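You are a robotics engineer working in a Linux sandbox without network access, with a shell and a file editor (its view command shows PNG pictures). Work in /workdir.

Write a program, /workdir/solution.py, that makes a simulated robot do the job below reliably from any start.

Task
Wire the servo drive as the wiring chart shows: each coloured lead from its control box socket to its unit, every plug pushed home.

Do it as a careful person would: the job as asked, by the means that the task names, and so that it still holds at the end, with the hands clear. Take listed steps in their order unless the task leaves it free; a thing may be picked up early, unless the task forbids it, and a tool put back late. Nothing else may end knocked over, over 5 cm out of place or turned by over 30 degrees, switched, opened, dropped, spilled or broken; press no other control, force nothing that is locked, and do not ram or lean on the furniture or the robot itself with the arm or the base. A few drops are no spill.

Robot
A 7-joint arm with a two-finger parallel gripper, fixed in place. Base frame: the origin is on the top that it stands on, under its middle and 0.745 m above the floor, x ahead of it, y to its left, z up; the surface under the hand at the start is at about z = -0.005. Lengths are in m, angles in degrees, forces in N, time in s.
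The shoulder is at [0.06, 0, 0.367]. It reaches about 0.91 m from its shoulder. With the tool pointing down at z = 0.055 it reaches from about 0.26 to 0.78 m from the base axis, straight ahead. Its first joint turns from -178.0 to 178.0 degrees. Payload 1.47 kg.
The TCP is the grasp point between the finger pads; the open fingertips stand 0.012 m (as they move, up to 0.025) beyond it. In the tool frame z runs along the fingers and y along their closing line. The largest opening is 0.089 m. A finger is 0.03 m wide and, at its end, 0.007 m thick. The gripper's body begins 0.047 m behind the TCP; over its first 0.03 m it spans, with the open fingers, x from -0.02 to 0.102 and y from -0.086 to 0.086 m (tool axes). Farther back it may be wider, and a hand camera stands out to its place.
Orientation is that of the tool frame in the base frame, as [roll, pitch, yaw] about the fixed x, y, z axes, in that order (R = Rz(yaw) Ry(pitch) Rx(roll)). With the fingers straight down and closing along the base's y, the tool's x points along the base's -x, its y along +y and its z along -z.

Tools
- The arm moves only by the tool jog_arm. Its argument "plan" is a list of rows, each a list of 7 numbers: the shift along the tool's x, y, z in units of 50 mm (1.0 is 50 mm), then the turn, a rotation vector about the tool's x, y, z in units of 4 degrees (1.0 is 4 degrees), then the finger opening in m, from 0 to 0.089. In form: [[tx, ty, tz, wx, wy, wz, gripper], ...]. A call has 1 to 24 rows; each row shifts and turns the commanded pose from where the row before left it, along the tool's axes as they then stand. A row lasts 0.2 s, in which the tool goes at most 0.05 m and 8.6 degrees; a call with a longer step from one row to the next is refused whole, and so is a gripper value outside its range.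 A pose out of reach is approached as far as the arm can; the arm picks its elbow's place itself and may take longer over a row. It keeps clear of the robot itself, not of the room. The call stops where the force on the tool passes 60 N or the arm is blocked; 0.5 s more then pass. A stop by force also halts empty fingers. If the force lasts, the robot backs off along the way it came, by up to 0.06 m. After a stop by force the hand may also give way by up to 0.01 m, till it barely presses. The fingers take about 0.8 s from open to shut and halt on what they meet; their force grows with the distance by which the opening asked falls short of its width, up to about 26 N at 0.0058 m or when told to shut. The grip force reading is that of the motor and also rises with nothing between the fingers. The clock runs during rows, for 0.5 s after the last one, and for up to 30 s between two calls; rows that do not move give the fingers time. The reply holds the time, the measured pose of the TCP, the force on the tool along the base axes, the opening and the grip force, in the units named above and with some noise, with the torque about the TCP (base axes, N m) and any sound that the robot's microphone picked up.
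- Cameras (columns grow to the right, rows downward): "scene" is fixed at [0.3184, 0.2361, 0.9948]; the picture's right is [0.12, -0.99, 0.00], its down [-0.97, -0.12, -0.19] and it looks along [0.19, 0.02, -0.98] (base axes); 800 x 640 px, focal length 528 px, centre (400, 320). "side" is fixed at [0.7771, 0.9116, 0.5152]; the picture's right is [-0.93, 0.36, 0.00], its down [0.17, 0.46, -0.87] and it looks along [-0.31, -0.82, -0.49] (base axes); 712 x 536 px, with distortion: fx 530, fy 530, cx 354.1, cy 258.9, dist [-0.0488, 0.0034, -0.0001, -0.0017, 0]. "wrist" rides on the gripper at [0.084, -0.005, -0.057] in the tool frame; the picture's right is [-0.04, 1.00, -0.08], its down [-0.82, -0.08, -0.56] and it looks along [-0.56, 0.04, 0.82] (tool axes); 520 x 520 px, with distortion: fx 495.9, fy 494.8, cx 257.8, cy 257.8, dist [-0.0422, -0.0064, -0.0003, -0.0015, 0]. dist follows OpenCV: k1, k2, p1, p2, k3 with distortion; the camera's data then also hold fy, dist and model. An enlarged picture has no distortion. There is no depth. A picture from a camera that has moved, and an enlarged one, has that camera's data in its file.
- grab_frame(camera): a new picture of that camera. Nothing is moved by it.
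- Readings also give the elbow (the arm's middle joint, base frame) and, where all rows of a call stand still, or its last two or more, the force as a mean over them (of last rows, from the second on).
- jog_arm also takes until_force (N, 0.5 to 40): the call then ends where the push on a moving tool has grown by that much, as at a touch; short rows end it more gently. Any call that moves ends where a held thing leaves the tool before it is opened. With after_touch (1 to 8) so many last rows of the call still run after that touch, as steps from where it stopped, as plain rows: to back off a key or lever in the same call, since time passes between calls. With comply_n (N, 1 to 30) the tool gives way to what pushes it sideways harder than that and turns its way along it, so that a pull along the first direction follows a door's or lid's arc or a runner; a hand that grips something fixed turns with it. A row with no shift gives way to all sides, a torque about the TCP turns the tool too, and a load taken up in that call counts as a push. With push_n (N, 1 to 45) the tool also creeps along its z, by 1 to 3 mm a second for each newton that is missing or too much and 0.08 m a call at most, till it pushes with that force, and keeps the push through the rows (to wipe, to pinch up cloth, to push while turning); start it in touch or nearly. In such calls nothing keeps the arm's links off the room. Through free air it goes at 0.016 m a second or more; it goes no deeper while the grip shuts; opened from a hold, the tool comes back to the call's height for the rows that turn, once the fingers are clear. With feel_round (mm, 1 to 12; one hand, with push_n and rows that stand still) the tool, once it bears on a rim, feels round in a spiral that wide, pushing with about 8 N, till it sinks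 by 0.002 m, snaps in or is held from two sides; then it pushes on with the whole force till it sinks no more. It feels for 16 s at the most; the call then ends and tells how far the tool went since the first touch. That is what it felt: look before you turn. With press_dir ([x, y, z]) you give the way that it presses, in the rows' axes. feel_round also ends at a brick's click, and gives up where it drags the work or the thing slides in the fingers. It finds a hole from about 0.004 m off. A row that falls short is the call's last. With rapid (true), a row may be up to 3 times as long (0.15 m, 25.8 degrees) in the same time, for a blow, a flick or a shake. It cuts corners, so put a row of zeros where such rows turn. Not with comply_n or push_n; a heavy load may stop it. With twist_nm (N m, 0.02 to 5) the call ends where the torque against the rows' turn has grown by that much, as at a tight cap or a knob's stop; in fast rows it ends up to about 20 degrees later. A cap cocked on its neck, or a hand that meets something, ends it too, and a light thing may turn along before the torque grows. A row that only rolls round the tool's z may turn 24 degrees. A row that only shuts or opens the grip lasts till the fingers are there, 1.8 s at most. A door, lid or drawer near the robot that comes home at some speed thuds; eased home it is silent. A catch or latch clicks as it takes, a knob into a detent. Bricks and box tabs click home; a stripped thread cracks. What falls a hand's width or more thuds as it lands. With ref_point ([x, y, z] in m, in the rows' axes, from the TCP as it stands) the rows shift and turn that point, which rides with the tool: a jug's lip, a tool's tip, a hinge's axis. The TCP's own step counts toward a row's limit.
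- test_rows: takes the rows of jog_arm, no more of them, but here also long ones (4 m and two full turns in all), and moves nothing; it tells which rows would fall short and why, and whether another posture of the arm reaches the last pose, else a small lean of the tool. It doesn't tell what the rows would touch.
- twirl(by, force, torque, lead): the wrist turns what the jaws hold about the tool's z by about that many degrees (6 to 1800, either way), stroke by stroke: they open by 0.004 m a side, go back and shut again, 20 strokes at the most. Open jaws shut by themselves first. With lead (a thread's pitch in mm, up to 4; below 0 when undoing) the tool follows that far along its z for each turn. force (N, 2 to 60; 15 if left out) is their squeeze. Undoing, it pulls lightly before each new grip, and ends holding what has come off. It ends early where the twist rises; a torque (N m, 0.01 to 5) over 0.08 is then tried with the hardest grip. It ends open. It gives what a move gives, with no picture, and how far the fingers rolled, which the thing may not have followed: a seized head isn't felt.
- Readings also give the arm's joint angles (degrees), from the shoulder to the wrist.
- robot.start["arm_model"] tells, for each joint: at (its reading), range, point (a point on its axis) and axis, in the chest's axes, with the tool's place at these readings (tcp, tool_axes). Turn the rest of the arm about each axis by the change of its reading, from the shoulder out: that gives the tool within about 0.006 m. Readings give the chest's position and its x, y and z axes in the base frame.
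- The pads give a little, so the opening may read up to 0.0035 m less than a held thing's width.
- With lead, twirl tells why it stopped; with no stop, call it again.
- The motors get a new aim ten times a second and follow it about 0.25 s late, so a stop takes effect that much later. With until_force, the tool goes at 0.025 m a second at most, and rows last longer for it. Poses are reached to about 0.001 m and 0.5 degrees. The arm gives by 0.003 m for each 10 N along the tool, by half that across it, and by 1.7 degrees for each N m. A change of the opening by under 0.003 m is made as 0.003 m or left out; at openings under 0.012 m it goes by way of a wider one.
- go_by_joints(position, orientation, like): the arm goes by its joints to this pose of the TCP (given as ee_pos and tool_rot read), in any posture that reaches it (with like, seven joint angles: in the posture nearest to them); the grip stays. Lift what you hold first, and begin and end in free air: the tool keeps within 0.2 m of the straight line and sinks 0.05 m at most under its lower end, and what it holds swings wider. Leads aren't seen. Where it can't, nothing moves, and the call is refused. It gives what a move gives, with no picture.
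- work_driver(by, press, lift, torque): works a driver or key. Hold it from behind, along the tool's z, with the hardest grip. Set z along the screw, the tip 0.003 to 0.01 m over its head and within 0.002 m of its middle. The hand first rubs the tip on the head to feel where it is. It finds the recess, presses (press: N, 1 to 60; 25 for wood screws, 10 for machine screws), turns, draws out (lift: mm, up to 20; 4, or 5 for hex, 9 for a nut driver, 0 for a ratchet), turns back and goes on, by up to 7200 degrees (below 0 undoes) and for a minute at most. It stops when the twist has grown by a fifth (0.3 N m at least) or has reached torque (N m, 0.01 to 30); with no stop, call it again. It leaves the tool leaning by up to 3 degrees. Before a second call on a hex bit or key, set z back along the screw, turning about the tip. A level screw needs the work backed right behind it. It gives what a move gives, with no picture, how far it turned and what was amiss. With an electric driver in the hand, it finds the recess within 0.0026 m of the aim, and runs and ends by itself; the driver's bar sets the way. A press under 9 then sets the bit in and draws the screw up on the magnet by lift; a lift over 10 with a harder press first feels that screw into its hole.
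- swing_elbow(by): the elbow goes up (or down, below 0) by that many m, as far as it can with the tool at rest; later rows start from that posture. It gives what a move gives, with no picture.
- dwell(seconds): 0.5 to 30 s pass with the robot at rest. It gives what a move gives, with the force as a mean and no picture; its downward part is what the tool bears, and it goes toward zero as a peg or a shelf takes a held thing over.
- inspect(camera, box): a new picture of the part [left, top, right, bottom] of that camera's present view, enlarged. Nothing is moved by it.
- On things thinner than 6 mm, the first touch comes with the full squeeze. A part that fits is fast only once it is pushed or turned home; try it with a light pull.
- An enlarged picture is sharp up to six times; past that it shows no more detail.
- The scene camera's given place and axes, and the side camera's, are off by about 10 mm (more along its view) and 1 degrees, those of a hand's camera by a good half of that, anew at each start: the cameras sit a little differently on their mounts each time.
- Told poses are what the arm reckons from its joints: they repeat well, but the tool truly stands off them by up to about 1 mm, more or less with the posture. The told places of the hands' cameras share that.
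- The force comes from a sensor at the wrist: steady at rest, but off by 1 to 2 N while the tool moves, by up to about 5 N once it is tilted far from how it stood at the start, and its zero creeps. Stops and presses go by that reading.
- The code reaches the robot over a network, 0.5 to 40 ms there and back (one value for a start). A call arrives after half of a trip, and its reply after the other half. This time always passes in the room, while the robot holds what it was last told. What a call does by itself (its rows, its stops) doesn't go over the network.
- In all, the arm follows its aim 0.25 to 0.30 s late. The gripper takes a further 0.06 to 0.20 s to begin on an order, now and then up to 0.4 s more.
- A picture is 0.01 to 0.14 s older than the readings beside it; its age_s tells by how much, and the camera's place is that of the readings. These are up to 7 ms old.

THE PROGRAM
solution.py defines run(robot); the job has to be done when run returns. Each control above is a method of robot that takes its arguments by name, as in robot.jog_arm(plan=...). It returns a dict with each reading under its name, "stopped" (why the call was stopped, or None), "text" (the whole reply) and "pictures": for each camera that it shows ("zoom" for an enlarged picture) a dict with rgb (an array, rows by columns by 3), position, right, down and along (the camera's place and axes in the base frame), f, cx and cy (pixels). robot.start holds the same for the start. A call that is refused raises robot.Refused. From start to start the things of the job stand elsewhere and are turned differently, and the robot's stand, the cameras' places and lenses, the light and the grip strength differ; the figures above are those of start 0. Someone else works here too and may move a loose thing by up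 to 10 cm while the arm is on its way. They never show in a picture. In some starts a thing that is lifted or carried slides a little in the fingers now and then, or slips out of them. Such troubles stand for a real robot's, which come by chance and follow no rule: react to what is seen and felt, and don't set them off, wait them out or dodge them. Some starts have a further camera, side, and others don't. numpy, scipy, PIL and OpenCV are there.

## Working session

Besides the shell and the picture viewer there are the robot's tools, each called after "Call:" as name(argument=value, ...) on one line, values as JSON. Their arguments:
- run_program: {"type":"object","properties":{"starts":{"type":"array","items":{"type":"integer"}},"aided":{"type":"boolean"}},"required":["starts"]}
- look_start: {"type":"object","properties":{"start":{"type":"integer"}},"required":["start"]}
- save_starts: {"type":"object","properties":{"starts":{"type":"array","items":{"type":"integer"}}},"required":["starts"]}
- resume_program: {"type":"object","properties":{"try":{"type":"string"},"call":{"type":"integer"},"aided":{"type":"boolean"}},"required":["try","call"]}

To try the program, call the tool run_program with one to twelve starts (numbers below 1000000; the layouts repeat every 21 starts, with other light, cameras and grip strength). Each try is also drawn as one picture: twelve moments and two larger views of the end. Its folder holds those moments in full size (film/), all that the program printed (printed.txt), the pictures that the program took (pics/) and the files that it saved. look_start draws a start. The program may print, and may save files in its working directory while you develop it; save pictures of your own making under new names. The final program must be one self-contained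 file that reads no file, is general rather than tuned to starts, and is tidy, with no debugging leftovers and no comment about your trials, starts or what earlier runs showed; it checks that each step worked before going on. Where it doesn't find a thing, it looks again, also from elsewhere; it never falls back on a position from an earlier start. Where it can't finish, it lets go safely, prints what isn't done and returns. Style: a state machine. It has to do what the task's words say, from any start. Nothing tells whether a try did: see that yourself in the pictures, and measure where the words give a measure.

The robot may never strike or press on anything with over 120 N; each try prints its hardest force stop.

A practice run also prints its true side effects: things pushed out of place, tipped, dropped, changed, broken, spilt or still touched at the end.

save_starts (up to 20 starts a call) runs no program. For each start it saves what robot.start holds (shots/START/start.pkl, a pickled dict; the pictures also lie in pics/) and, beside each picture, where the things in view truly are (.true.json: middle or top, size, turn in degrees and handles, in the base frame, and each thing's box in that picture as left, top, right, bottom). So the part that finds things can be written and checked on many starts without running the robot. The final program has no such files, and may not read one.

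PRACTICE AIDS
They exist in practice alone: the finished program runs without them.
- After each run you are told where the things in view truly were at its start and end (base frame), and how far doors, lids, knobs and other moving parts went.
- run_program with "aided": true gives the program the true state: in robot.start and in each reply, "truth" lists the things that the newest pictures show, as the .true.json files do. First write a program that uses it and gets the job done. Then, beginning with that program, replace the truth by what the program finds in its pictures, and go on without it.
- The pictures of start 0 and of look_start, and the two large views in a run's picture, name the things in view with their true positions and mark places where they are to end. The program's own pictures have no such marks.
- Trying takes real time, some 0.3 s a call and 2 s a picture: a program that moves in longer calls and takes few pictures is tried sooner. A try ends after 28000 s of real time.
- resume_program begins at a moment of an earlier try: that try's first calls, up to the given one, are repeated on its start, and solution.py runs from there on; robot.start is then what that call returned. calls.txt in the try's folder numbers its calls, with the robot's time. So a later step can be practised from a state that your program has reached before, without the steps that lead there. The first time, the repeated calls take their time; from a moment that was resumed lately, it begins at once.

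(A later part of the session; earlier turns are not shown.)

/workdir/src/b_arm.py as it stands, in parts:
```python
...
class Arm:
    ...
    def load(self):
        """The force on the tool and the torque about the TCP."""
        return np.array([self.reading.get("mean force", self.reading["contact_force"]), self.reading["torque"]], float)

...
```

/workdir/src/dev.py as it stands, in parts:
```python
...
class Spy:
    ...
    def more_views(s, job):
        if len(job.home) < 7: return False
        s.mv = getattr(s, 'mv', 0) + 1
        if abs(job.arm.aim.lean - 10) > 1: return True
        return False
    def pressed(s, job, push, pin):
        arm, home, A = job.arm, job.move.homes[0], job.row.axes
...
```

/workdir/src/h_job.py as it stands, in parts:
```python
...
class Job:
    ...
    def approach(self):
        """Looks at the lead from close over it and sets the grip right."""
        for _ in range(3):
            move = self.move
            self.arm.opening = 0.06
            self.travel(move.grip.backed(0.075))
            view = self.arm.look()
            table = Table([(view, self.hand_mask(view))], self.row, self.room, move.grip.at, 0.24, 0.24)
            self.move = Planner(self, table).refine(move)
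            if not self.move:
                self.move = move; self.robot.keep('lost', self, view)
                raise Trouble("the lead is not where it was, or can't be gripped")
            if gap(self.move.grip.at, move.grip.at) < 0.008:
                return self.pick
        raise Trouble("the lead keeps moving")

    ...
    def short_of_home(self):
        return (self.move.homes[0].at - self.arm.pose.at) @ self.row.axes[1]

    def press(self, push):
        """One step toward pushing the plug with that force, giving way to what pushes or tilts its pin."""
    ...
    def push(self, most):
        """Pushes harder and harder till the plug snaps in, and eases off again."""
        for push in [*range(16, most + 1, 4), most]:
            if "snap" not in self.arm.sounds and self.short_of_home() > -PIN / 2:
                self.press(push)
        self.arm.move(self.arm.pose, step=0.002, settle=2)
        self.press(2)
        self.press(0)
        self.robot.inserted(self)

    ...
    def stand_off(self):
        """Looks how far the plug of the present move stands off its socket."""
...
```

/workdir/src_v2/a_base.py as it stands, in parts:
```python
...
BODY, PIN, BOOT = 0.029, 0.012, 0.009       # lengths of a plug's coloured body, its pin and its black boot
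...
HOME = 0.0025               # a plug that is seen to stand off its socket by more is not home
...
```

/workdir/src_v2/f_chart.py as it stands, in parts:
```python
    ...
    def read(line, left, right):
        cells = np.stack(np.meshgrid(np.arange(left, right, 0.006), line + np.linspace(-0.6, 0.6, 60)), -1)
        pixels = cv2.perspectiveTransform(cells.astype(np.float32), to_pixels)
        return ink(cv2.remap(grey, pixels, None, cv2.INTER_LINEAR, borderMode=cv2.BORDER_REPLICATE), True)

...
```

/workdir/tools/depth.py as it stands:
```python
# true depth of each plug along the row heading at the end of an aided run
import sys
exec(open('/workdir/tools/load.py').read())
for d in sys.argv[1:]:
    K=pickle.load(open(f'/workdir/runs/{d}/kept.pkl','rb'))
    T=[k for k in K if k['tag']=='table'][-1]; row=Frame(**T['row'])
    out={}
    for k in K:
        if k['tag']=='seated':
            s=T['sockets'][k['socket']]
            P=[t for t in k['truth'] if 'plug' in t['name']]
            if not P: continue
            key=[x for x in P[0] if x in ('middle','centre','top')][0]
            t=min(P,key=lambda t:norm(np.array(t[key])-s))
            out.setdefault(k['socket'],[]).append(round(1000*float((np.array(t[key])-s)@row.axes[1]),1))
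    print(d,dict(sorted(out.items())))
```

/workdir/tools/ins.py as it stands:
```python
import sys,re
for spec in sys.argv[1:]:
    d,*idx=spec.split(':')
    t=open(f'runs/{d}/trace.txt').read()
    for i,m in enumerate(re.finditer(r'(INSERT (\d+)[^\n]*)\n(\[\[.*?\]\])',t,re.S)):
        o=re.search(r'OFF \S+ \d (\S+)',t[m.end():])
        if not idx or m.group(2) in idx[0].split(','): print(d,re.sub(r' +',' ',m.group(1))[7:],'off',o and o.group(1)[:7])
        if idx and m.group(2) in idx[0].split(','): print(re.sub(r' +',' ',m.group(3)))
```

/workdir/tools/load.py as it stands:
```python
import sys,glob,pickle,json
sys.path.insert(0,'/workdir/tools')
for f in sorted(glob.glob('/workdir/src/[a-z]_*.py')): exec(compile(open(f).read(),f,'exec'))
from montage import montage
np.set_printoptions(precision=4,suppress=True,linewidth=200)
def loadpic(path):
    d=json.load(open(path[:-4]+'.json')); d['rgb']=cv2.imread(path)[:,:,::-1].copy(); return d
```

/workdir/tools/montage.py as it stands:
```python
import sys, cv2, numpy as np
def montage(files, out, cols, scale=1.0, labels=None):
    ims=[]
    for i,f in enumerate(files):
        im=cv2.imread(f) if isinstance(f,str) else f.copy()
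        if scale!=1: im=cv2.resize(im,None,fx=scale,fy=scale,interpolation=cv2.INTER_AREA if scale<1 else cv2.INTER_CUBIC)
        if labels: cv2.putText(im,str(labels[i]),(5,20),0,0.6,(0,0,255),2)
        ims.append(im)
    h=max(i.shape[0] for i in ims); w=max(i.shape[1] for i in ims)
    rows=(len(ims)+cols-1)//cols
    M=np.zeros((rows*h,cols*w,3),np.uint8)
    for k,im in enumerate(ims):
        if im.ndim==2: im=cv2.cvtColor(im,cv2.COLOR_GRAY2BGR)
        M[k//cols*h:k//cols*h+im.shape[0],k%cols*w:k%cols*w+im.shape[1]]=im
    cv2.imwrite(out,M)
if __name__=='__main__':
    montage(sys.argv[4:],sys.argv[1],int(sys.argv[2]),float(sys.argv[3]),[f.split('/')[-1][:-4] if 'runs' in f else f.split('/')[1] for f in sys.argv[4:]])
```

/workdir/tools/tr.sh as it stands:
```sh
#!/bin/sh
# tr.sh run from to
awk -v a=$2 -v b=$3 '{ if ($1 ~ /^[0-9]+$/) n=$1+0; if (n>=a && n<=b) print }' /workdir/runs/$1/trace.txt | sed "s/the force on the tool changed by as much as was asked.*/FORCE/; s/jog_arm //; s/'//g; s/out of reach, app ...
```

```bash
cd /workdir && python tools/ins.py 016_start5:213,347,414,451 ; tools/tr.sh 016_start5 76 86 330; cat runs/016_start5/printed.txt; python - <<'E'
import pickle
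K=pickle.load(open('/workdir/runs/016_start5/kept.pkl','rb'))
seen={}
for k in K[-8:]:
    for t in k['truth']:
        if 'plug' in t['name']: seen[tuple(t['centre'])]=t
for t in sorted(seen.values(),key=lambda t:t['centre'][1]): print(t)
E
```

```text
016_start5 213 yellow 3 roll 0 first [ 0.1 -8.3 0.4] end [-0.1 -1. 0.4 -0.3 -0.3] max 17.5 snap off 1.1
[[ 6. 0.1 -8.3 0.4 -1. -3.9 1.3 0.02 -0. -0.3 -0. 16.4 ]
 [ 9. 0.1 -8. -0. -2. -6.2 1.3 0.03 0. -0.5 -0.1 16.4 ]
 [ 12. 0. -6. 0.4 -1.7 -7.2 1.4 0.03 0.02 -0.5 -0.2 16.4 ]
 [ 16. -0.1 -5.2 0.4 -1.7 -10.7 1.8 0.06 0.01 -0.1 0. 16.4 ]
 [ 20. 0.1 -4.5 0.3 -3.1 -14.9 3. -0.01 -0.01 -0.4 -0.2 16.4 ]
 [ 24. 0. -1. 0.5 -3.9 -17.5 3.7 -0.04 -0. -0.5 -0.2 16.4 ]
 [ 2. -0.1 -1. 0.5 -2. -1.7 0.2 0.02 -0. -0.3 -0.2 16.4 ]
 [ 0. -0.1 -1. 0.4 -0.4 -0.8 -0.4 0.05 0.01 -0.3 -0.3 16.4 ]]
016_start5 347 green 2 roll 0 first [-0.1 -9.1 0.5] end [-0. 0.7 -0. 1.2 -0.6] max 20.9 snap off -0.3
[[ 6. -0.1 -9.1 0.5 -0.5 -3.7 -0.7 0.05 -0.02 -0.5 0. 16.4 ]
 [ 9. 0.1 -7.8 0. -0.6 -5.4 -1.2 0.09 -0.01 -0.2 -0.2 16.4 ]
 [ 12. -0. -5.7 0.2 -0.9 -6.2 -0.4 0.02 0. 0.5 -0.1 16.4 ]
 [ 16. -0.1 -4.8 -0.2 -3.5 -12.2 3. 0.07 -0.01 0.3 -0.3 16.4 ]
 [ 20. -0.2 -4.3 -0.1 -2.5 -14.7 1.5 0.02 -0. 0.5 -0.8 16.4 ]
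 [ 24. 0.1 -0.6 0.2 -3.1 -17.5 2.6 0.03 -0.02 0.4 -0.9 16.4 ]
 [ 28. -0.2 0.9 0.1 -2. -20.9 2.3 0.08 0.05 0.1 -1. 16.4 ]
 [ 2. -0.2 0.9 0.2 -2.8 -2.6 1.7 0.04 0. 0.6 -0.7 16.4 ]
 [ 0. -0. 0.7 -0. -0.3 1.1 -1.4 0.03 0.01 1.2 -0.6 16.4 ]]
016_start5 414 red 0 roll 0 first [-0.1 -9.4 0. ] end [-0.2 0.2 -0.1 0.1 -1. ] max 22.6 snap off 0.1
[[ 6. -0.1 -9.4 0. -0.9 -3.9 -0.1 0.02 -0.03 0. -0.1 16.4 ]
 [ 9. -0. -8.2 -0.3 -1.4 -5.9 1. 0.02 0.01 -0.2 -0.6 16.4 ]
 [ 12. -0.2 -6.3 0.1 -0.5 -7.4 1. 0.05 -0. 0. -0.4 16.4 ]
 [ 16. -0.2 -4.9 -0.1 -2.5 -12.3 3.5 -0.04 0.01 0.4 -0.7 16.4 ]
 [ 20. -0.4 -4.3 -0.2 -1.6 -15.8 3.7 0. -0.01 -0.4 -0.8 16.4 ]
 [ 24. -0.4 -1.4 -0.2 -1.4 -17.2 1.7 0.05 -0.01 -0.6 -0.8 16.4 ]
 [ 28. -0.3 0.2 -0.1 -1.4 -22.6 3.8 0.05 0.16 -0.3 -1. 16.4 ]
 [ 2. -0.3 0.2 -0.1 -1.7 -2.1 -0.1 0.04 -0. 0.1 -0.9 16.4 ]
 [ 0. -0.2 0.2 -0.1 -0.5 -1.2 -0.4 0.04 0. 0.1 -1. 16.4 ]]
016_start5 451 red 4 roll -25 first [ 0.3 -9.4 0.4] end [-0.3 0.1 0.6 0.6 1.1] max 22.2 snap off 0.3
[[ 6. 0.3 -9.4 0.4 -1.9 -4.1 0.3 0.06 0.04 -0.2 0.3 16.4 ]
 [ 9. -0. -8.2 0.5 -0.5 -5.6 0.5 0.05 0.07 0.1 0.5 16.4 ]
 [ 12. -0.2 -5.9 0.4 -1.8 -7. 0.8 0.05 0.04 0.5 0.8 16.4 ]
 [ 16. -0.1 -5.1 0.3 -3. -12.3 2.2 0.04 0.02 0.4 1.2 16.4 ]
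 [ 20. -0.2 -4.2 0.3 -3.8 -16. -0. 0.02 0.03 0.1 1.5 16.4 ]
 [ 24. -0.1 -1.7 0.5 -2.9 -16.8 -0.3 0. 0.02 -0. 1.3 16.4 ]
 [ 28. -0.2 0.1 0.5 -3.7 -22.2 0.7 0.07 -0.01 -0.3 1.6 16.4 ]
 [ 2. -0.3 0.1 0.6 -0.3 -0.3 -0.2 -0.01 0. 0.6 1.1 16.4 ]
 [ 0. -0.3 0.1 0.6 -0.1 -0.4 -0.4 0.01 0.02 0.6 1.1 16.4 ]]
  76 {plan: 6} 131.3 [0.4072, -0.3949, 0.0563] [179.6, 1.2, -176.7] F [-19.3, 0.5, 3.7] g 0.0164 q [-33, 39, -15, 114, 22, 30, 112] []
  77 {plan: 6} 133.2 [0.4074, -0.3948, 0.0564] [179.6, 0.8, -176.9] F [-25.7, 0.7, 4.5] g 0.0164 q [-33, 39, -16, 114, 22, 30, 113] []
  78 {plan: 5} 134.7 [0.4076, -0.3947, 0.0565] [179.5, 0.5, -177.0] F [-29.7, 0.9, 4.6] g 0.0164 q [-32, 39, -16, 114, 22, 30, 113] []
  79 {plan: 4} 136.1 [0.4091, -0.3945, 0.0561] [179.7, 1.0, -177.2] F [-27.6, -2.1, 1.2] g 0.0164 q [-33, 39, -16, 114, 22, 30, 113] []
  80 {plan: 15} 139.7 [0.4092, -0.3945, 0.056] [179.8, 1.3, -177.1] F [-0.2, -0.5, -2.7] g 0.0164 q [-33, 39, -16, 114, 22, 29, 112] []
  81 {plan: 4} 141.1 [0.409, -0.3946, 0.0557] [179.6, 1.7, -177.1] F [-0.8, 0.2, -0.4] g 0.0164 q [-33, 39, -15, 114, 23, 29, 112] []
  82 {plan: 4} 142.5 [0.4091, -0.3945, 0.0559] [179.8, 1.5, -177.0] F [-0.8, 0.4, 0.6] g 0.0164 q [-33, 39, -15, 114, 22, 29, 112] []
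INSERT 82 blue 1 roll 0 first [-0.3 -8.9  0.4] end [-0.1 -1.2 -0.1 -2.5 -1.5] max 29.0 
[[  6.    -0.3   -8.9    0.4   -0.9   -3.5   -0.2   -0.05  -0.02  -0.1   -0.2   16.4 ]
 [  9.     0.1   -7.7    0.2   -0.5   -5.2    0.4   -0.03  -0.    -0.7   -0.6   16.4 ]
 [ 12.     0.    -5.9    0.1   -1.1   -7.2    1.5   -0.08  -0.    -0.8   -0.6   16.4 ]
 [ 16.     0.1   -4.8    0.    -3.   -12.3    4.    -0.05   0.    -1.9   -0.7   16.4 ]
 [ 20.    -0.1   -4.4   -0.2   -1.8  -15.4    2.7   -0.04  -0.02  -2.3   -1.    16.4 ]
 [ 24.    -0.1   -3.3    0.1   -2.5  -18.8    3.8   -0.03  -0.01  -2.8   -1.2   16.4 ]
 [ 28.    -0.1   -3.2    0.    -2.7  -25.     4.3    0.07   0.    -3.2   -1.4   16.4 ]
 [ 32.    -0.1   -3.1   -0.    -3.2  -29.     4.4    0.09   0.02  -3.5   -1.5   16.4 ]
 [ 32.    -0.    -1.4   -0.2   -0.5  -27.4    1.1    0.08   0.09  -3.    -1.7   16.4 ]
 [  2.    -0.    -1.3   -0.2   -0.4   -0.4   -0.7   -0.03   0.01  -2.3   -1.6   16.4 ]
 [  0.    -0.1   -1.2   -0.1   -0.5   -0.4    0.1    0.06  -0.    -2.5   -1.5   16.4 ]]
  83 {plan: 3} 144.1 [0.4091, -0.3946, 0.0558] [179.8, 1.5, -177.0] F [-0.3, 0.0, 0.3] g 0.0237 q [-33, 39, -15, 114, 22, 29, 112] []
  84 {plan: 3, until_force: 5.0} 147.1 [0.4078, -0.3948, 0.1153] [179.8, 1.5, -177.0] F [0.0, 0.0, 0.4] g 0.0237 q [-30, 31, -19, 116, 19, 36, 115] []
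STATE check_plug
  85 {plan: 3} 148.2 [0.4033, -0.3956, 0.13] [-179.9, 3.9, -175.7] F [-0.2, -0.2, 0.4] g 0.0596 q [-32, 28, -19, 118, 20, 35, 111] []
  86 grab_frame {camera: wrist} []
OFF blue 1 0.3
STATE survey
cal [ 0.3  0.5 -2.6 12.5  3.5 -7.6] 42 [ -65.4  -21.8   21.8   65.3 -284.8 -169.9  170.1  284.9]
no snap 82 blue 1
no snap 115 blue 5
push again 119 blue 5
All four leads are wired.
{'name': 'green plug', 'centre': [0.444, -0.7, 0.035], 'size': [0.016, 0.016, 0.052], 'yaw': -86.0, 'tilt': 91, 'foot_top_z': [0.024, 0.046]}
{'name': 'yellow plug', 'centre': [0.434, -0.585, 0.036], 'size': [0.016, 0.016, 0.052], 'yaw': -86.0, 'tilt': 90, 'foot_top_z': [0.025, 0.047]}
{'name': 'yellow plug', 'centre': [0.425, -0.481, 0.036], 'size': [0.016, 0.016, 0.052], 'yaw': -86.0, 'tilt': 90, 'foot_top_z': [0.027, 0.044]}
{'name': 'green plug', 'centre': [0.423, -0.438, 0.035], 'size': [0.016, 0.016, 0.052], 'yaw': -86.0, 'tilt': 91, 'foot_top_z': [0.027, 0.044]}
{'name': 'blue plug', 'centre': [0.418, -0.394, 0.036], 'size': [0.016, 0.016, 0.052], 'yaw': -86.0, 'tilt': 90, 'foot_top_z': [0.027, 0.044]}
{'name': 'red plug', 'centre': [0.416, -0.351, 0.036], 'size': [0.016, 0.016, 0.052], 'yaw': -86.0, 'tilt': 90, 'foot_top_z': [0.027, 0.044]}
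{'name': 'blue plug', 'centre': [0.408, -0.247, 0.035], 'size': [0.016, 0.016, 0.052], 'yaw': -85.0, 'tilt': 91, 'foot_top_z': [0.024, 0.047]}
{'name': 'red plug', 'centre': [0.398, -0.133, 0.035], 'size': [0.016, 0.016, 0.052], 'yaw': -84.0, 'tilt': 91, 'foot_top_z': [0.024, 0.047]}
```

```bash
cd /workdir && cat > tools/sub.py <<'E'
def sub(f,a,b):
    f='/workdir/src/'+f
    t=open(f).read(); assert t.count(a)==1,(f,a,t.count(a)); open(f,'w').write(t.replace(a,b))
E
python - <<'E'
exec(open('/workdir/tools/sub.py').read())
f='h_job.py'
sub(f,'''        """Pushes harder and harder till the plug snaps in, and eases off again."""
        for push in [*range(16, most + 1, 4), most]:
            if "snap" not in self.arm.sounds and self.short_of_home() > -PIN / 2:
                self.press(push)
''','''        """Pushes harder and harder till the plug has snapped in, once more after that, and eases off again."""
        for push in [*range(16, most + 1, 4), most]:
            snapped = "snap" in self.arm.sounds
            self.press(push)
            if snapped or self.short_of_home() < -PIN / 2:
                break
''')
sub(f,'''        move = self.move
        if self.stand_off() > HOME:
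            return self.push_again
''','''        """A plug is home if it looks so, and has snapped in or has not yielded to a second push."""
        move = self.move
        if self.stand_off() > HOME or not ("snap" in self.arm.sounds or self.pushes[move.socket]):
            return self.push_again
''')
sub('dev.py','''        if len(job.home) < 7: return False
        s.mv = getattr(s, 'mv', 0) + 1
        if abs(job.arm.aim.lean - 10) > 1: return True
        return False
''','''        return len(job.home) >= 7 and abs(job.arm.aim.lean - 10) > .5
''')
E
tools/build.sh
```

```text
(no output)
```

Call:
run_program(starts=[9,7,12,14,16,17,19,30], aided=true)

```text
start 9: the program ran to its end; ended at 1062 s after 560 calls; force stops 0; side effects: none; picture: runs/017_start9/film.png
truly, at the start (base frame, m): red lead middle [0.094, -0.406, -0.005]; red plug middle [0.18, -0.368, -0.001], turned -122.0 degrees; red plug middle [0.205, -0.491, -0.001], turned -109.0 degrees; blue lead middle [0.117, -0.176, -0.006]; blue plug middle [0.23, -0.135, -0.001], turned -94.0 degrees; blue plug middle [0.212, -0.23, -0.001], turned -91.0 degrees; green lead middle [0.026, -0.349, -0.006]; green plug middle [0.133, -0.279, -0.001], turned -85.0 degrees; green plug middle [0.121, -0.385, -0.001], turned -68.0 degrees; yellow lead middle [0.01, -0.635, -0.006]; yellow plug middle [0.112, -0.602, -0.001], turned -93.0 degrees; yellow plug middle [0.114, -0.699, -0.001], turned -112.0 degrees; wiring chart middle [0.454, -0.455, 0.203], turned -97.0 degrees
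truly, at the end (base frame, m): red lead middle [0.175, -0.295, 0.019]; red plug middle [0.276, -0.194, 0.035], turned -97.0 degrees; red plug middle [0.251, -0.414, 0.034], turned -97.0 degrees; blue lead middle [0.157, -0.369, 0.012]; blue plug middle [0.263, -0.308, 0.034], turned -96.0 degrees; blue plug middle [0.247, -0.456, 0.034], turned -97.0 degrees; green lead middle [0.148, -0.62, 0.023]; green plug middle [0.242, -0.497, 0.034], turned -97.0 degrees; green plug middle [0.213, -0.76, 0.034], turned -97.0 degrees; yellow lead middle [0.131, -0.583, 0.013]; yellow plug middle [0.238, -0.539, 0.034], turned -96.0 degrees; yellow plug middle [0.225, -0.645, 0.034], turned -97.0 degrees; wiring chart middle [0.454, -0.455, 0.203], turned -97.0 degrees
cal [ 1.2 -2.9  7.2 -2.5 -4.  -0.3] 44 [ -63.   -21.    21.    63.  -284.9 -170.   169.9  284.9]
All four leads are wired.

start 7: the program ran to its end; ended at 1235 s after 629 calls; force stops 0; side effects: none; picture: runs/017_start7/film.png
truly, at the start (base frame, m): red lead middle [0.22, -0.475, -0.007]; red plug middle [0.322, -0.444, -0.002], turned -124.0 degrees; red plug middle [0.305, -0.576, -0.002], turned -99.0 degrees; blue lead middle [0.21, -0.134, -0.007]; blue plug middle [0.312, -0.152, -0.002], turned -140.0 degrees; blue plug middle [0.273, -0.238, -0.002], turned -120.0 degrees; green lead middle [0.245, -0.46, -0.006]; green plug middle [0.319, -0.352, -0.002], turned -63.0 degrees; green plug middle [0.366, -0.536, -0.002], turned -101.0 degrees; yellow lead middle [0.195, -0.592, -0.007]; yellow plug middle [0.312, -0.63, -0.002], turned -120.0 degrees; yellow plug middle [0.248, -0.669, -0.002], turned -109.0 degrees; wiring chart middle [0.601, -0.442, 0.182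], turned -91.0 degrees
truly, at the end (base frame, m): red lead middle [0.294, -0.229, 0.015]; red plug middle [0.381, -0.118, 0.033], turned -91.0 degrees; red plug middle [0.383, -0.341, 0.033], turned -90.0 degrees; blue lead middle [0.284, -0.306, 0.011]; blue plug middle [0.382, -0.233, 0.033], turned -90.0 degrees; blue plug middle [0.383, -0.383, 0.033], turned -90.0 degrees; green lead middle [0.304, -0.556, 0.023]; green plug middle [0.383, -0.424, 0.034], turned -91.0 degrees; green plug middle [0.385, -0.688, 0.033], turned -91.0 degrees; yellow lead middle [0.281, -0.519, 0.012]; yellow plug middle [0.383, -0.466, 0.033], turned -90.0 degrees; yellow plug middle [0.384, -0.573, 0.033], turned -91.0 degrees; wiring chart middle [0.601, -0.442, 0.182], turned -91.0 degrees
cal [ -1.2  -2.    0.1 -10.7  16.   -1.7] 44 [ -62.5  -20.9   20.8   62.5 -284.8 -170.   170.1  285.1]
260 lay_out: the lead has caught on something
284 lay_out: the lead has caught on something
310 lay_out: the lead has caught on something
337 lay_out: the lead has caught on something
All four leads are wired.

start 12: the program ran to its end; ended at 991 s after 504 calls; force stops 0; side effects: none; picture: runs/017_start12/film.png
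truly, at the start (base frame, m): red lead middle [0.457, -0.162, -0.005]; red plug middle [0.557, -0.25, 0.001], turned -148.0 degrees; red plug middle [0.436, -0.266, 0.0], turned -152.0 degrees; blue lead middle [0.735, -0.262, -0.005]; blue plug middle [0.732, -0.348, 0.0], turned 171.0 degrees; blue plug middle [0.688, -0.372, 0.0], turned 176.0 degrees; green lead middle [0.556, -0.265, -0.005]; green plug middle [0.63, -0.36, 0.0], turned -172.0 degrees; green plug middle [0.511, -0.377, 0.0], turned -172.0 degrees; yellow lead middle [0.122, -0.253, -0.005]; yellow plug middle [0.22, -0.316, 0.0], turned -171.0 degrees; yellow plug middle [0.067, -0.384, 0.0], turned -176.0 degrees
truly, at the end (base frame, m): red lead middle [0.653, -0.318, 0.02]; red plug middle [0.759, -0.413, 0.036], turned 179.0 degrees; red plug middle [0.539, -0.407, 0.036], turned 179.0 degrees; blue lead middle [0.585, -0.31, 0.014]; blue plug middle [0.645, -0.41, 0.036], turned 179.0 degrees; blue plug middle [0.496, -0.405, 0.036], turned 178.0 degrees; green lead middle [0.323, -0.319, 0.025]; green plug middle [0.453, -0.404, 0.036], turned 178.0 degrees; green plug middle [0.19, -0.396, 0.036], turned 179.0 degrees; yellow lead middle [0.356, -0.3, 0.014]; yellow plug middle [0.41, -0.403, 0.036], turned 179.0 degrees; yellow plug middle [0.305, -0.4, 0.036], turned 178.0 degrees; wiring chart middle [0.575, -0.61, 0.195], turned 173.0 degrees
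cal [  1.5   5.4 -21.5  -6.2  -2.8   2. ] 40 [ -64.4  -21.5   21.5   64.4 -284.6 -170.1  170.   284.7]
All four leads are wired.

start 14: the program ran to its end; ended at 1016 s after 514 calls; force stops 0; side effects: none; picture: runs/017_start14/film.png
truly, at the start (base frame, m): red lead middle [0.256, 0.43, -0.001]; red plug middle [0.351, 0.502, 0.004], turned -83.0 degrees; red plug middle [0.366, 0.383, 0.004], turned -83.0 degrees; blue lead middle [0.158, 0.608, 0.0]; blue plug middle [0.233, 0.694, 0.004], turned -82.0 degrees; blue plug middle [0.284, 0.538, 0.004], turned -101.0 degrees; green lead middle [0.228, 0.501, 0.0]; green plug middle [0.332, 0.584, 0.004], turned -74.0 degrees; green plug middle [0.328, 0.425, 0.004], turned -95.0 degrees; yellow lead middle [0.17, 0.213, -0.001]; yellow plug middle [0.237, 0.295, 0.004], turned -87.0 degrees; yellow plug middle [0.294, 0.198, 0.004], turned -68.0 degrees; pattern weight middle [0.559, -0.098, 0.019], turned -103.0 degrees; wiring chart middle [0.63, 0.46, 0.204], turned -92.0 degrees
truly, at the end (base frame, m): red lead middle [0.322, 0.609, 0.023]; red plug middle [0.417, 0.716, 0.038], turned -92.0 degrees; red plug middle [0.408, 0.494, 0.039], turned -92.0 degrees; blue lead middle [0.311, 0.532, 0.016]; blue plug middle [0.413, 0.601, 0.038], turned -92.0 degrees; blue plug middle [0.407, 0.452, 0.038], turned -92.0 degrees; green lead middle [0.319, 0.282, 0.031]; green plug middle [0.405, 0.41, 0.038], turned -92.0 degrees; green plug middle [0.395, 0.147, 0.039], turned -93.0 degrees; yellow lead middle [0.302, 0.317, 0.021]; yellow plug middle [0.399, 0.261, 0.038], turned 88.0 degrees; yellow plug middle [0.404, 0.369, 0.038], turned 88.0 degrees; wiring chart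 middle [0.63, 0.46, 0.204], turned -92.0 degrees
cal [ 0.7 -2.6 -3.6  5.5 -4.7  4.7] 44 [ -62.5  -20.8   20.8   62.5 -284.2 -169.5  169.9  285. ]
All four leads are wired.

start 16: the program ran to its end; ended at 902 s after 483 calls; force stops 0; side effects: none; picture: runs/017_start16/film.png
truly, at the start (base frame, m): red lead middle [0.542, 0.146, 0.0]; red plug middle [0.516, 0.249, 0.006], turned -9.0 degrees; red plug middle [0.594, 0.25, 0.006], turned -4.0 degrees; blue lead middle [0.256, 0.175, 0.0]; blue plug middle [0.191, 0.275, 0.006], turned 19.0 degrees; blue plug middle [0.242, 0.259, 0.006], turned 48.0 degrees; green lead middle [0.355, 0.124, 0.002]; green plug middle [0.343, 0.238, 0.006], turned -47.0 degrees; green plug middle [0.454, 0.191, 0.006], turned -19.0 degrees; yellow lead middle [0.731, 0.084, 0.0]; yellow plug middle [0.716, 0.209, 0.006], turned -19.0 degrees; yellow plug middle [0.824, 0.152, 0.006], turned -23.0 degrees
truly, at the end (base frame, m): red lead middle [0.295, 0.246, 0.025]; red plug middle [0.195, 0.349, 0.041], turned -6.0 degrees; red plug middle [0.415, 0.324, 0.04], turned -7.0 degrees; blue lead middle [0.367, 0.23, 0.018]; blue plug middle [0.308, 0.336, 0.04], turned -7.0 degrees; blue plug middle [0.457, 0.319, 0.04], turned -7.0 degrees; green lead middle [0.622, 0.221, 0.022]; green plug middle [0.498, 0.314, 0.04], turned -6.0 degrees; green plug middle [0.76, 0.284, 0.04], turned -7.0 degrees; yellow lead middle [0.586, 0.202, 0.02]; yellow plug middle [0.539, 0.309, 0.04], turned -7.0 degrees; yellow plug middle [0.646, 0.297, 0.04], turned -6.0 degrees; wiring chart middle [0.579, 0.505, 0.198], turned -7.0 degrees
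cal [ 2.7 -4.6  4.6  0.3 -4.7 -2.4] 44 [ -62.2  -20.7   20.7   62.2 -283.9 -169.6  170.2  285.5]
All four leads are wired.

start 17: the program ran to its end; ended at 877 s after 464 calls; force stops 0; side effects: none; picture: runs/017_start17/film.png
truly, at the start (base frame, m): red lead middle [0.168, -0.448, -0.003]; red plug middle [0.267, -0.422, 0.002], turned -131.0 degrees; red plug middle [0.26, -0.541, 0.002], turned -106.0 degrees; blue lead middle [0.122, -0.255, -0.003]; blue plug middle [0.236, -0.276, 0.002], turned -126.0 degrees; blue plug middle [0.194, -0.314, 0.002], turned -95.0 degrees; green lead middle [0.265, -0.395, -0.002]; green plug middle [0.376, -0.363, 0.002], turned -99.0 degrees; green plug middle [0.339, -0.495, 0.002], turned -112.0 degrees; yellow lead middle [0.203, -0.635, -0.003]; yellow plug middle [0.333, -0.63, 0.002], turned -111.0 degrees; yellow plug middle [0.257, -0.73, 0.002], turned -114.0 degrees
truly, at the end (base frame, m): red lead middle [0.28, -0.299, 0.021]; red plug middle [0.363, -0.179, 0.037], turned -86.0 degrees; red plug middle [0.377, -0.402, 0.037], turned -87.0 degrees; blue lead middle [0.276, -0.373, 0.014]; blue plug middle [0.37, -0.294, 0.036], turned -87.0 degrees; blue plug middle [0.38, -0.443, 0.036], turned -87.0 degrees; green lead middle [0.313, -0.618, 0.026]; green plug middle [0.382, -0.484, 0.037], turned -86.0 degrees; green plug middle [0.398, -0.748, 0.037], turned -87.0 degrees; yellow lead middle [0.287, -0.59, 0.015]; yellow plug middle [0.385, -0.525, 0.037], turned -87.0 degrees; yellow plug middle [0.391, -0.633, 0.037], turned -87.0 degrees; wiring chart middle [0.597, -0.486, 0.206], turned -87.0 degrees
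cal [ 1.9 -5.8 -2.4 -8.6 -7.1 -1.8] 44 [ -61.8  -20.6   20.6   61.8 -284.5 -170.1  170.1  284.7]
All four leads are wired.

start 19: the program ran to its end; ended at 838 s after 460 calls; force stops 0; side effects: none; picture: runs/017_start19/film.png
truly, at the start (base frame, m): red lead middle [0.201, -0.418, -0.004]; red plug middle [0.311, -0.352, 0.001], turned -91.0 degrees; red plug middle [0.296, -0.508, 0.001], turned -110.0 degrees; blue lead middle [0.221, -0.165, -0.005]; blue plug middle [0.296, -0.095, 0.001], turned -85.0 degrees; blue plug middle [0.345, -0.17, 0.001], turned -73.0 degrees; green lead middle [0.224, -0.382, -0.005]; green plug middle [0.34, -0.324, 0.001], turned -85.0 degrees; green plug middle [0.317, -0.428, 0.001], turned -81.0 degrees; yellow lead middle [0.149, -0.611, -0.005]; yellow plug middle [0.25, -0.558, 0.001], turned -98.0 degrees; yellow plug middle [0.258, -0.671, 0.001], turned -89.0 degrees; wiring chart middle [0.587, -0.393, 0.185], turned -85.0 degrees
truly, at the end (base frame, m): red lead middle [0.3, -0.278, 0.018]; red plug middle [0.378, -0.156, 0.038], turned -84.0 degrees; red plug middle [0.4, -0.374, 0.037], turned -85.0 degrees; blue lead middle [0.298, -0.354, 0.014]; blue plug middle [0.39, -0.27, 0.037], turned -85.0 degrees; blue plug middle [0.404, -0.417, 0.037], turned -84.0 degrees; green lead middle [0.34, -0.601, 0.025]; green plug middle [0.409, -0.461, 0.037], turned -84.0 degrees; green plug middle [0.435, -0.723, 0.037], turned -85.0 degrees; yellow lead middle [0.317, -0.569, 0.014]; yellow plug middle [0.413, -0.505, 0.037], turned -84.0 degrees; yellow plug middle [0.423, -0.609, 0.037], turned -84.0 degrees; wiring chart middle [0.587, -0.393, 0.185], turned -85.0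 degrees
cal [ 2.2  4.5 -4.1 -5.8 -4.2  1.7] 44 [ -66.   -22.    22.    66.  -285.1 -170.   170.1  285.2]
All four leads are wired.

start 30: the program ran to its end; ended at 1019 s after 527 calls; force stops 0; side effects: none; picture: runs/017_start30/film.png
truly, at the start (base frame, m): red lead middle [0.095, -0.406, -0.005]; red plug middle [0.18, -0.368, -0.001], turned -122.0 degrees; red plug middle [0.205, -0.492, -0.001], turned -111.0 degrees; blue lead middle [0.117, -0.175, -0.006]; blue plug middle [0.23, -0.134, -0.001], turned -94.0 degrees; blue plug middle [0.212, -0.23, -0.001], turned -90.0 degrees; green lead middle [0.026, -0.348, -0.006]; green plug middle [0.133, -0.279, -0.001], turned -86.0 degrees; green plug middle [0.121, -0.385, -0.001], turned -68.0 degrees; yellow lead middle [0.01, -0.635, -0.006]; yellow plug middle [0.111, -0.603, -0.001], turned -93.0 degrees; yellow plug middle [0.113, -0.697, -0.001], turned -111.0 degrees
truly, at the end (base frame, m): red lead middle [0.176, -0.292, 0.019]; red plug middle [0.276, -0.193, 0.034], turned -97.0 degrees; red plug middle [0.251, -0.414, 0.034], turned -96.0 degrees; blue lead middle [0.157, -0.37, 0.012]; blue plug middle [0.264, -0.308, 0.034], turned -96.0 degrees; blue plug middle [0.247, -0.456, 0.034], turned -97.0 degrees; green lead middle [0.147, -0.62, 0.023]; green plug middle [0.242, -0.497, 0.034], turned -96.0 degrees; green plug middle [0.213, -0.76, 0.034], turned -97.0 degrees; yellow lead middle [0.131, -0.584, 0.013]; yellow plug middle [0.238, -0.539, 0.034], turned -96.0 degrees; yellow plug middle [0.226, -0.646, 0.034], turned -96.0 degrees; wiring chart middle [0.454, -0.455, 0.203], turned -97.0 degrees
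cal [ -1.2  -1.7 -15.3  -0.7  -4.7  -1.6] 38 [ -62.9  -21.    21.    62.9 -284.8 -169.9  169.9  284.8]
All four leads are wired.
```

```bash
cd /workdir && tools/tr.sh 017_start7 248 263 250; tools/tr.sh 017_start7 280 285 250; tools/tr.sh 017_start7 306 311 250; tools/tr.sh 017_start7 333 338 250; ls runs/017_start7/*.png; for s in 9 7 12 14 16 17 19 30; do grep OFF runs/017_start$s/trace.txt | awk '{a[$3]=a[$3]" "$4} END {for (k=0;k<8;k++) printf "%s:%s |",k,a[k]; print ""}'; done; python tools/depth.py 017_start{9,7,12,14} | sed 's/\[\([-0-9.]*\)[^]]*\]/\1/g'
```

```text
  248 grab_frame {camera: wrist} []
MOVES [(red, None, np.float64(46.2)), (green, None, np.float64(22.7))]
MOVE green None
STATE approach
  249 {plan: 24} 458.7 [0.2324, -0.4921, 0.156] [179.9, -14.6, -40.5] F [-0.4, -0.2, -0.2] g 0.0601 q [-48, 21, -24, 126, 37, 26, -61] []
  250 {plan: 9} 461.1 [0.2751, -0.5236, 0.0912] [179.9, -16.3, 0.1] F [-0.2, -0.7, -0.5] g 0.0601 q [-60, 38, -12, 108, 40, 36, -103] []
  251 grab_frame {camera: wrist} []
STATE pick
  252 {plan: 6} 463.1 [0.2859, -0.5229, 0.0681] [179.6, -8.0, -5.2] F [-0.4, -0.4, 0.2] g 0.0185 q [-52, 42, -17, 106, 34, 34, -88] []
  253 {plan: 13, until_force: 4} 466.2 [0.2927, -0.5242, 0.0185] [179.7, -8.1, -5.2] F [0.0, -0.6, -0.2] g 0.0185 q [-54, 49, -14, 102, 37, 29, -90] []
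  254 {plan: 3} 467.4 [0.2927, -0.5242, 0.0176] [179.6, -8.0, -5.2] F [-0.2, -0.5, -0.4] g 0.0185 q [-54, 49, -14, 102, 37, 29, -90] []
  255 {plan: 3} 468.6 [0.2935, -0.5241, 0.0173] [179.7, -8.0, -5.2] F [-0.5, -0.6, -0.1] g 0.0185 q [-54, 50, -14, 102, 37, 29, -90] []
  256 {plan: 3} 469.7 [0.2936, -0.5242, 0.0184] [179.6, -8.0, -5.2] F [-0.2, -0.5, -0.4] g 0.0185 q [-54, 49, -14, 102, 37, 29, -89] []
  257 {plan: 3} 471.3 [0.2936, -0.5242, 0.0184] [179.6, -8.0, -5.2] F [-0.1, -0.6, -0.4] g 0.002 q [-54, 49, -14, 102, 37, 29, -89] []
  258 grab_frame {camera: wrist} []
STATE lay_out
  259 {plan: 1, until_force: 5.0} 472.1 [0.2923, -0.5238, 0.0238] [179.6, -8.0, -5.2] F [0.0, -0.6, -0.5] g 0.002 q [-54, 48, -14, 103, 36, 30, -89] []
  260 {plan: 10, until_force: 5.0} 476.1 [0.2217, -0.5249, 0.0259] [179.5, -5.5, -2.5] F [2.4, -1.0, -0.1] g 0.002 q [-58, 46, -15, 108, 34, 29, -96] [stopped in row 5: FORCE
TROUBLE the lead has caught on something
  261 grab_frame {camera: side} []
STATE recover
  262 {plan: 1} 476.9 [0.2216, -0.525, 0.0254] [-180.0, -5.2, -2.9] F [3.3, -1.2, 0.2] g 0.002 q [-58, 46, -16, 107, 34, 30, -96] []
  263 {plan: 4, until_force: 5.0} 480.3 [0.2919, -0.524, 0.0186] [-180.0, -7.1, -5.2] F [-0.4, -0.5, -0.2] g 0.002 q [-54, 49, -14, 102, 34, 30, -88] []
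  280 {plan: 3} 519.5 [0.2918, -0.5228, 0.0181] [179.9, -8.3, -9.0] F [-0.3, -0.6, -0.4] g 0.0176 q [-72, 48, 4, 105, 10, 24, -68] []
  281 {plan: 3} 520.8 [0.2913, -0.5228, 0.018] [179.9, -8.0, -9.0] F [0.2, -0.6, -0.1] g 0.002 q [-71, 48, 4, 105, 10, 24, -68] []
  282 grab_frame {camera: wrist} []
STATE lay_out
  283 {plan: 1, until_force: 5.0} 521.6 [0.2912, -0.5219, 0.0229] [180.0, -8.0, -9.0] F [-0.1, -0.8, -0.5] g 0.002 q [-71, 47, 4, 105, 10, 24, -68] []
  284 {plan: 9, until_force: 5.0} 525.6 [0.2217, -0.5234, 0.0259] [179.7, -4.8, -9.7] F [2.2, -1.3, 0.2] g 0.002 q [-75, 44, 1, 110, 8, 24, -71] [stopped in row 5: FORCE
TROUBLE the lead has caught on something
  285 grab_frame {camera: side} []
STATE recover
  306 {plan: 3} 569.6 [0.2904, -0.5228, 0.0185] [179.8, -7.7, -12.8] F [-0.5, -0.7, -0.6] g 0.0185 q [-62, 48, -5, 105, 23, 25, -73] []
  307 {plan: 3} 571.1 [0.2904, -0.5228, 0.0184] [179.8, -7.7, -12.8] F [-0.4, -0.3, -0.2] g 0.002 q [-62, 48, -5, 105, 23, 25, -73] []
  308 grab_frame {camera: wrist} []
STATE lay_out
  309 {plan: 1, until_force: 5.0} 572.0 [0.2891, -0.5223, 0.0236] [179.9, -7.7, -12.8] F [0.0, -0.7, -0.5] g 0.002 q [-62, 47, -5, 105, 23, 25, -73] []
  310 {plan: 9, until_force: 5.0} 575.9 [0.2209, -0.5236, 0.0259] [179.6, -4.9, -14.1] F [2.4, -0.9, -0.1] g 0.002 q [-66, 44, -7, 110, 22, 25, -76] [stopped in row 5: FORCE
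TROUBLE the lead has caught on something
  311 grab_frame {camera: side} []
STATE recover
  333 {plan: 3} 620.8 [0.2906, -0.524, 0.0183] [-180.0, -7.9, -18.5] F [-0.6, -0.3, -0.2] g 0.0185 q [-73, 48, 6, 106, 4, 22, -55] []
  334 {plan: 3} 622.4 [0.2905, -0.524, 0.0182] [-180.0, -7.9, -18.5] F [-0.6, -0.5, -0.3] g 0.002 q [-73, 48, 6, 106, 4, 22, -55] []
  335 grab_frame {camera: wrist} []
STATE lay_out
  336 {plan: 1, until_force: 5.0} 623.2 [0.2905, -0.5238, 0.0238] [-180.0, -7.9, -18.5] F [-0.6, -0.5, -0.5] g 0.002 q [-73, 47, 6, 106, 4, 22, -55] []
  337 {plan: 9, until_force: 5.0} 627.1 [0.2201, -0.5249, 0.0257] [180.0, -4.9, -20.0] F [2.4, -0.6, -0.2] g 0.002 q [-78, 44, 4, 110, 4, 23, -58] [stopped in row 5: FORCE
TROUBLE the lead has caught on something
  338 grab_frame {camera: side} []
STATE recover
runs/017_start7/film.png
runs/017_start7/plan0047.png
runs/017_start7/plan0057.png
runs/017_start7/plan0099.png
runs/017_start7/plan0140.png
runs/017_start7/plan0165.png
runs/017_start7/plan0206.png
runs/017_start7/plan0248.png
runs/017_start7/plan0274.png
runs/017_start7/plan0297.png
runs/017_start7/plan0324.png
runs/017_start7/plan0350.png
runs/017_start7/plan0377.png
runs/017_start7/plan0404.png
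runs/017_start7/plan0430.png
runs/017_start7/plan0471.png
runs/017_start7/plan0510.png
runs/017_start7/plan0552.png
runs/017_start7/side0260.png
runs/017_start7/side0284.png
runs/017_start7/side0310.png
runs/017_start7/side0337.png
0: 1.0 1.0 1.0 |1: 0.4 0.4 1.0 |2: 1.2 1.6 1.0 1.2 |3: 0.2 0.4 1.4 |4: -1.8 -1.0 -0.6 |5: 0.4 0.4 1.2 |6: -0.0 0.6 1.0 |7: 0.4 -0.0 0.6 |
0: 0.2 0.4 0.2 |1: -0.8 0.2 0.4 |2: -0.4 -1.2 -1.0 -0.6 |3: -0.4 0.8 0.6 |4: 1.0 0.6 0.8 |5: 1.2 1.4 1.4 |6: 0.2 1.2 1.6 |7: -0.6 -0.2 0.0 |
0: -0.0 0.6 0.6 |1: -0.8 -0.4 -0.4 |2: -0.4 -0.2 -0.0 |3: -0.0 -0.2 0.2 |4: 0.2 0.4 0.6 |5: -0.8 -0.2 -0.2 |6: -0.0 -0.0 -0.0 |7: -0.2 -0.2 -0.2 -0.4 |
0: -0.8 -0.6 -0.6 -0.2 |1: 0.0 0.2 0.6 |2: -0.2 0.2 0.6 |3: -0.2 0.2 0.8 |4: -0.8 0.6 0.0 |5: -0.6 0.0 0.4 |6: 0.8 1.2 1.2 |7: -1.2 -1.0 -0.8 |
0: -0.2 -0.0 0.6 |1: -0.4 0.4 0.8 |2: -1.0 -0.0 -0.4 |3: -0.4 0.2 0.2 0.2 |4: -1.2 -1.4 -0.4 |5: -0.4 -0.2 0.8 |6: 1.2 1.6 2.4 |7: 0.8 1.0 1.0 |
0: -0.1 0.3 0.7 |1: 0.5 0.7 0.9 |2: 0.3 0.5 0.5 0.5 |3: 0.1 0.3 0.5 |4: -0.7 -0.3 -0.5 |5: 1.9 1.5 1.3 |6: 1.1 0.9 1.1 |7: -0.1 0.3 0.3 |
0: -1.0 -0.2 -0.2 |1: 0.2 0.2 0.6 |2: -0.4 0.6 0.2 0.0 |3: 0.0 -0.2 0.0 |4: -1.2 -1.2 -0.6 |5: -1.0 -0.2 -0.4 |6: 0.0 0.2 0.4 |7: -0.8 -0.8 -0.6 |
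0: 0.2 0.0 0.4 |1: -0.4 0.0 0.4 |2: -0.4 0.2 0.2 0.2 |3: 0.2 -0.2 0.2 |4: 0.2 0.4 0.4 |5: 0.2 0.4 0.0 |6: 0.6 0.8 0.4 |7: -1.0 -0.2 -0.4 |
017_start9 {0: -12.3, 1: -12.6, 2: -12.9, 3: -12.2, 4: -12.9, 5: -12.2, 6: -13.3, 7: -12.3}
017_start7 {0: -12.5, 1: -12.8, 2: -13.1, 3: -13.3, 4: -13.4, 5: -13.0, 6: -13.0, 7: -12.6}
017_start12 {0: -12.7, 1: -13.4, 2: -13.0, 3: -12.6, 4: -13.3, 5: -12.7, 6: -12.5, 7: -12.8}
017_start14 {0: -11.8, 1: -11.2, 2: -11.6, 3: -11.1, 5: -10.8, 6: -12.3, 7: -12.0}
```

```bash
cd /workdir && R=runs/017_start7; python tools/montage.py /tmp/m.png 3 1 $R/plan0057.png $R/plan0140.png $R/plan0165.png $R/plan0248.png $R/plan0274.png $R/plan0350.png $R/plan0377.png $R/plan0404.png $R/plan0430.png; python tools/montage.py /tmp/m2.png 2 1 $R/side0260.png $R/side0337.png
```

```text
(no output)
```

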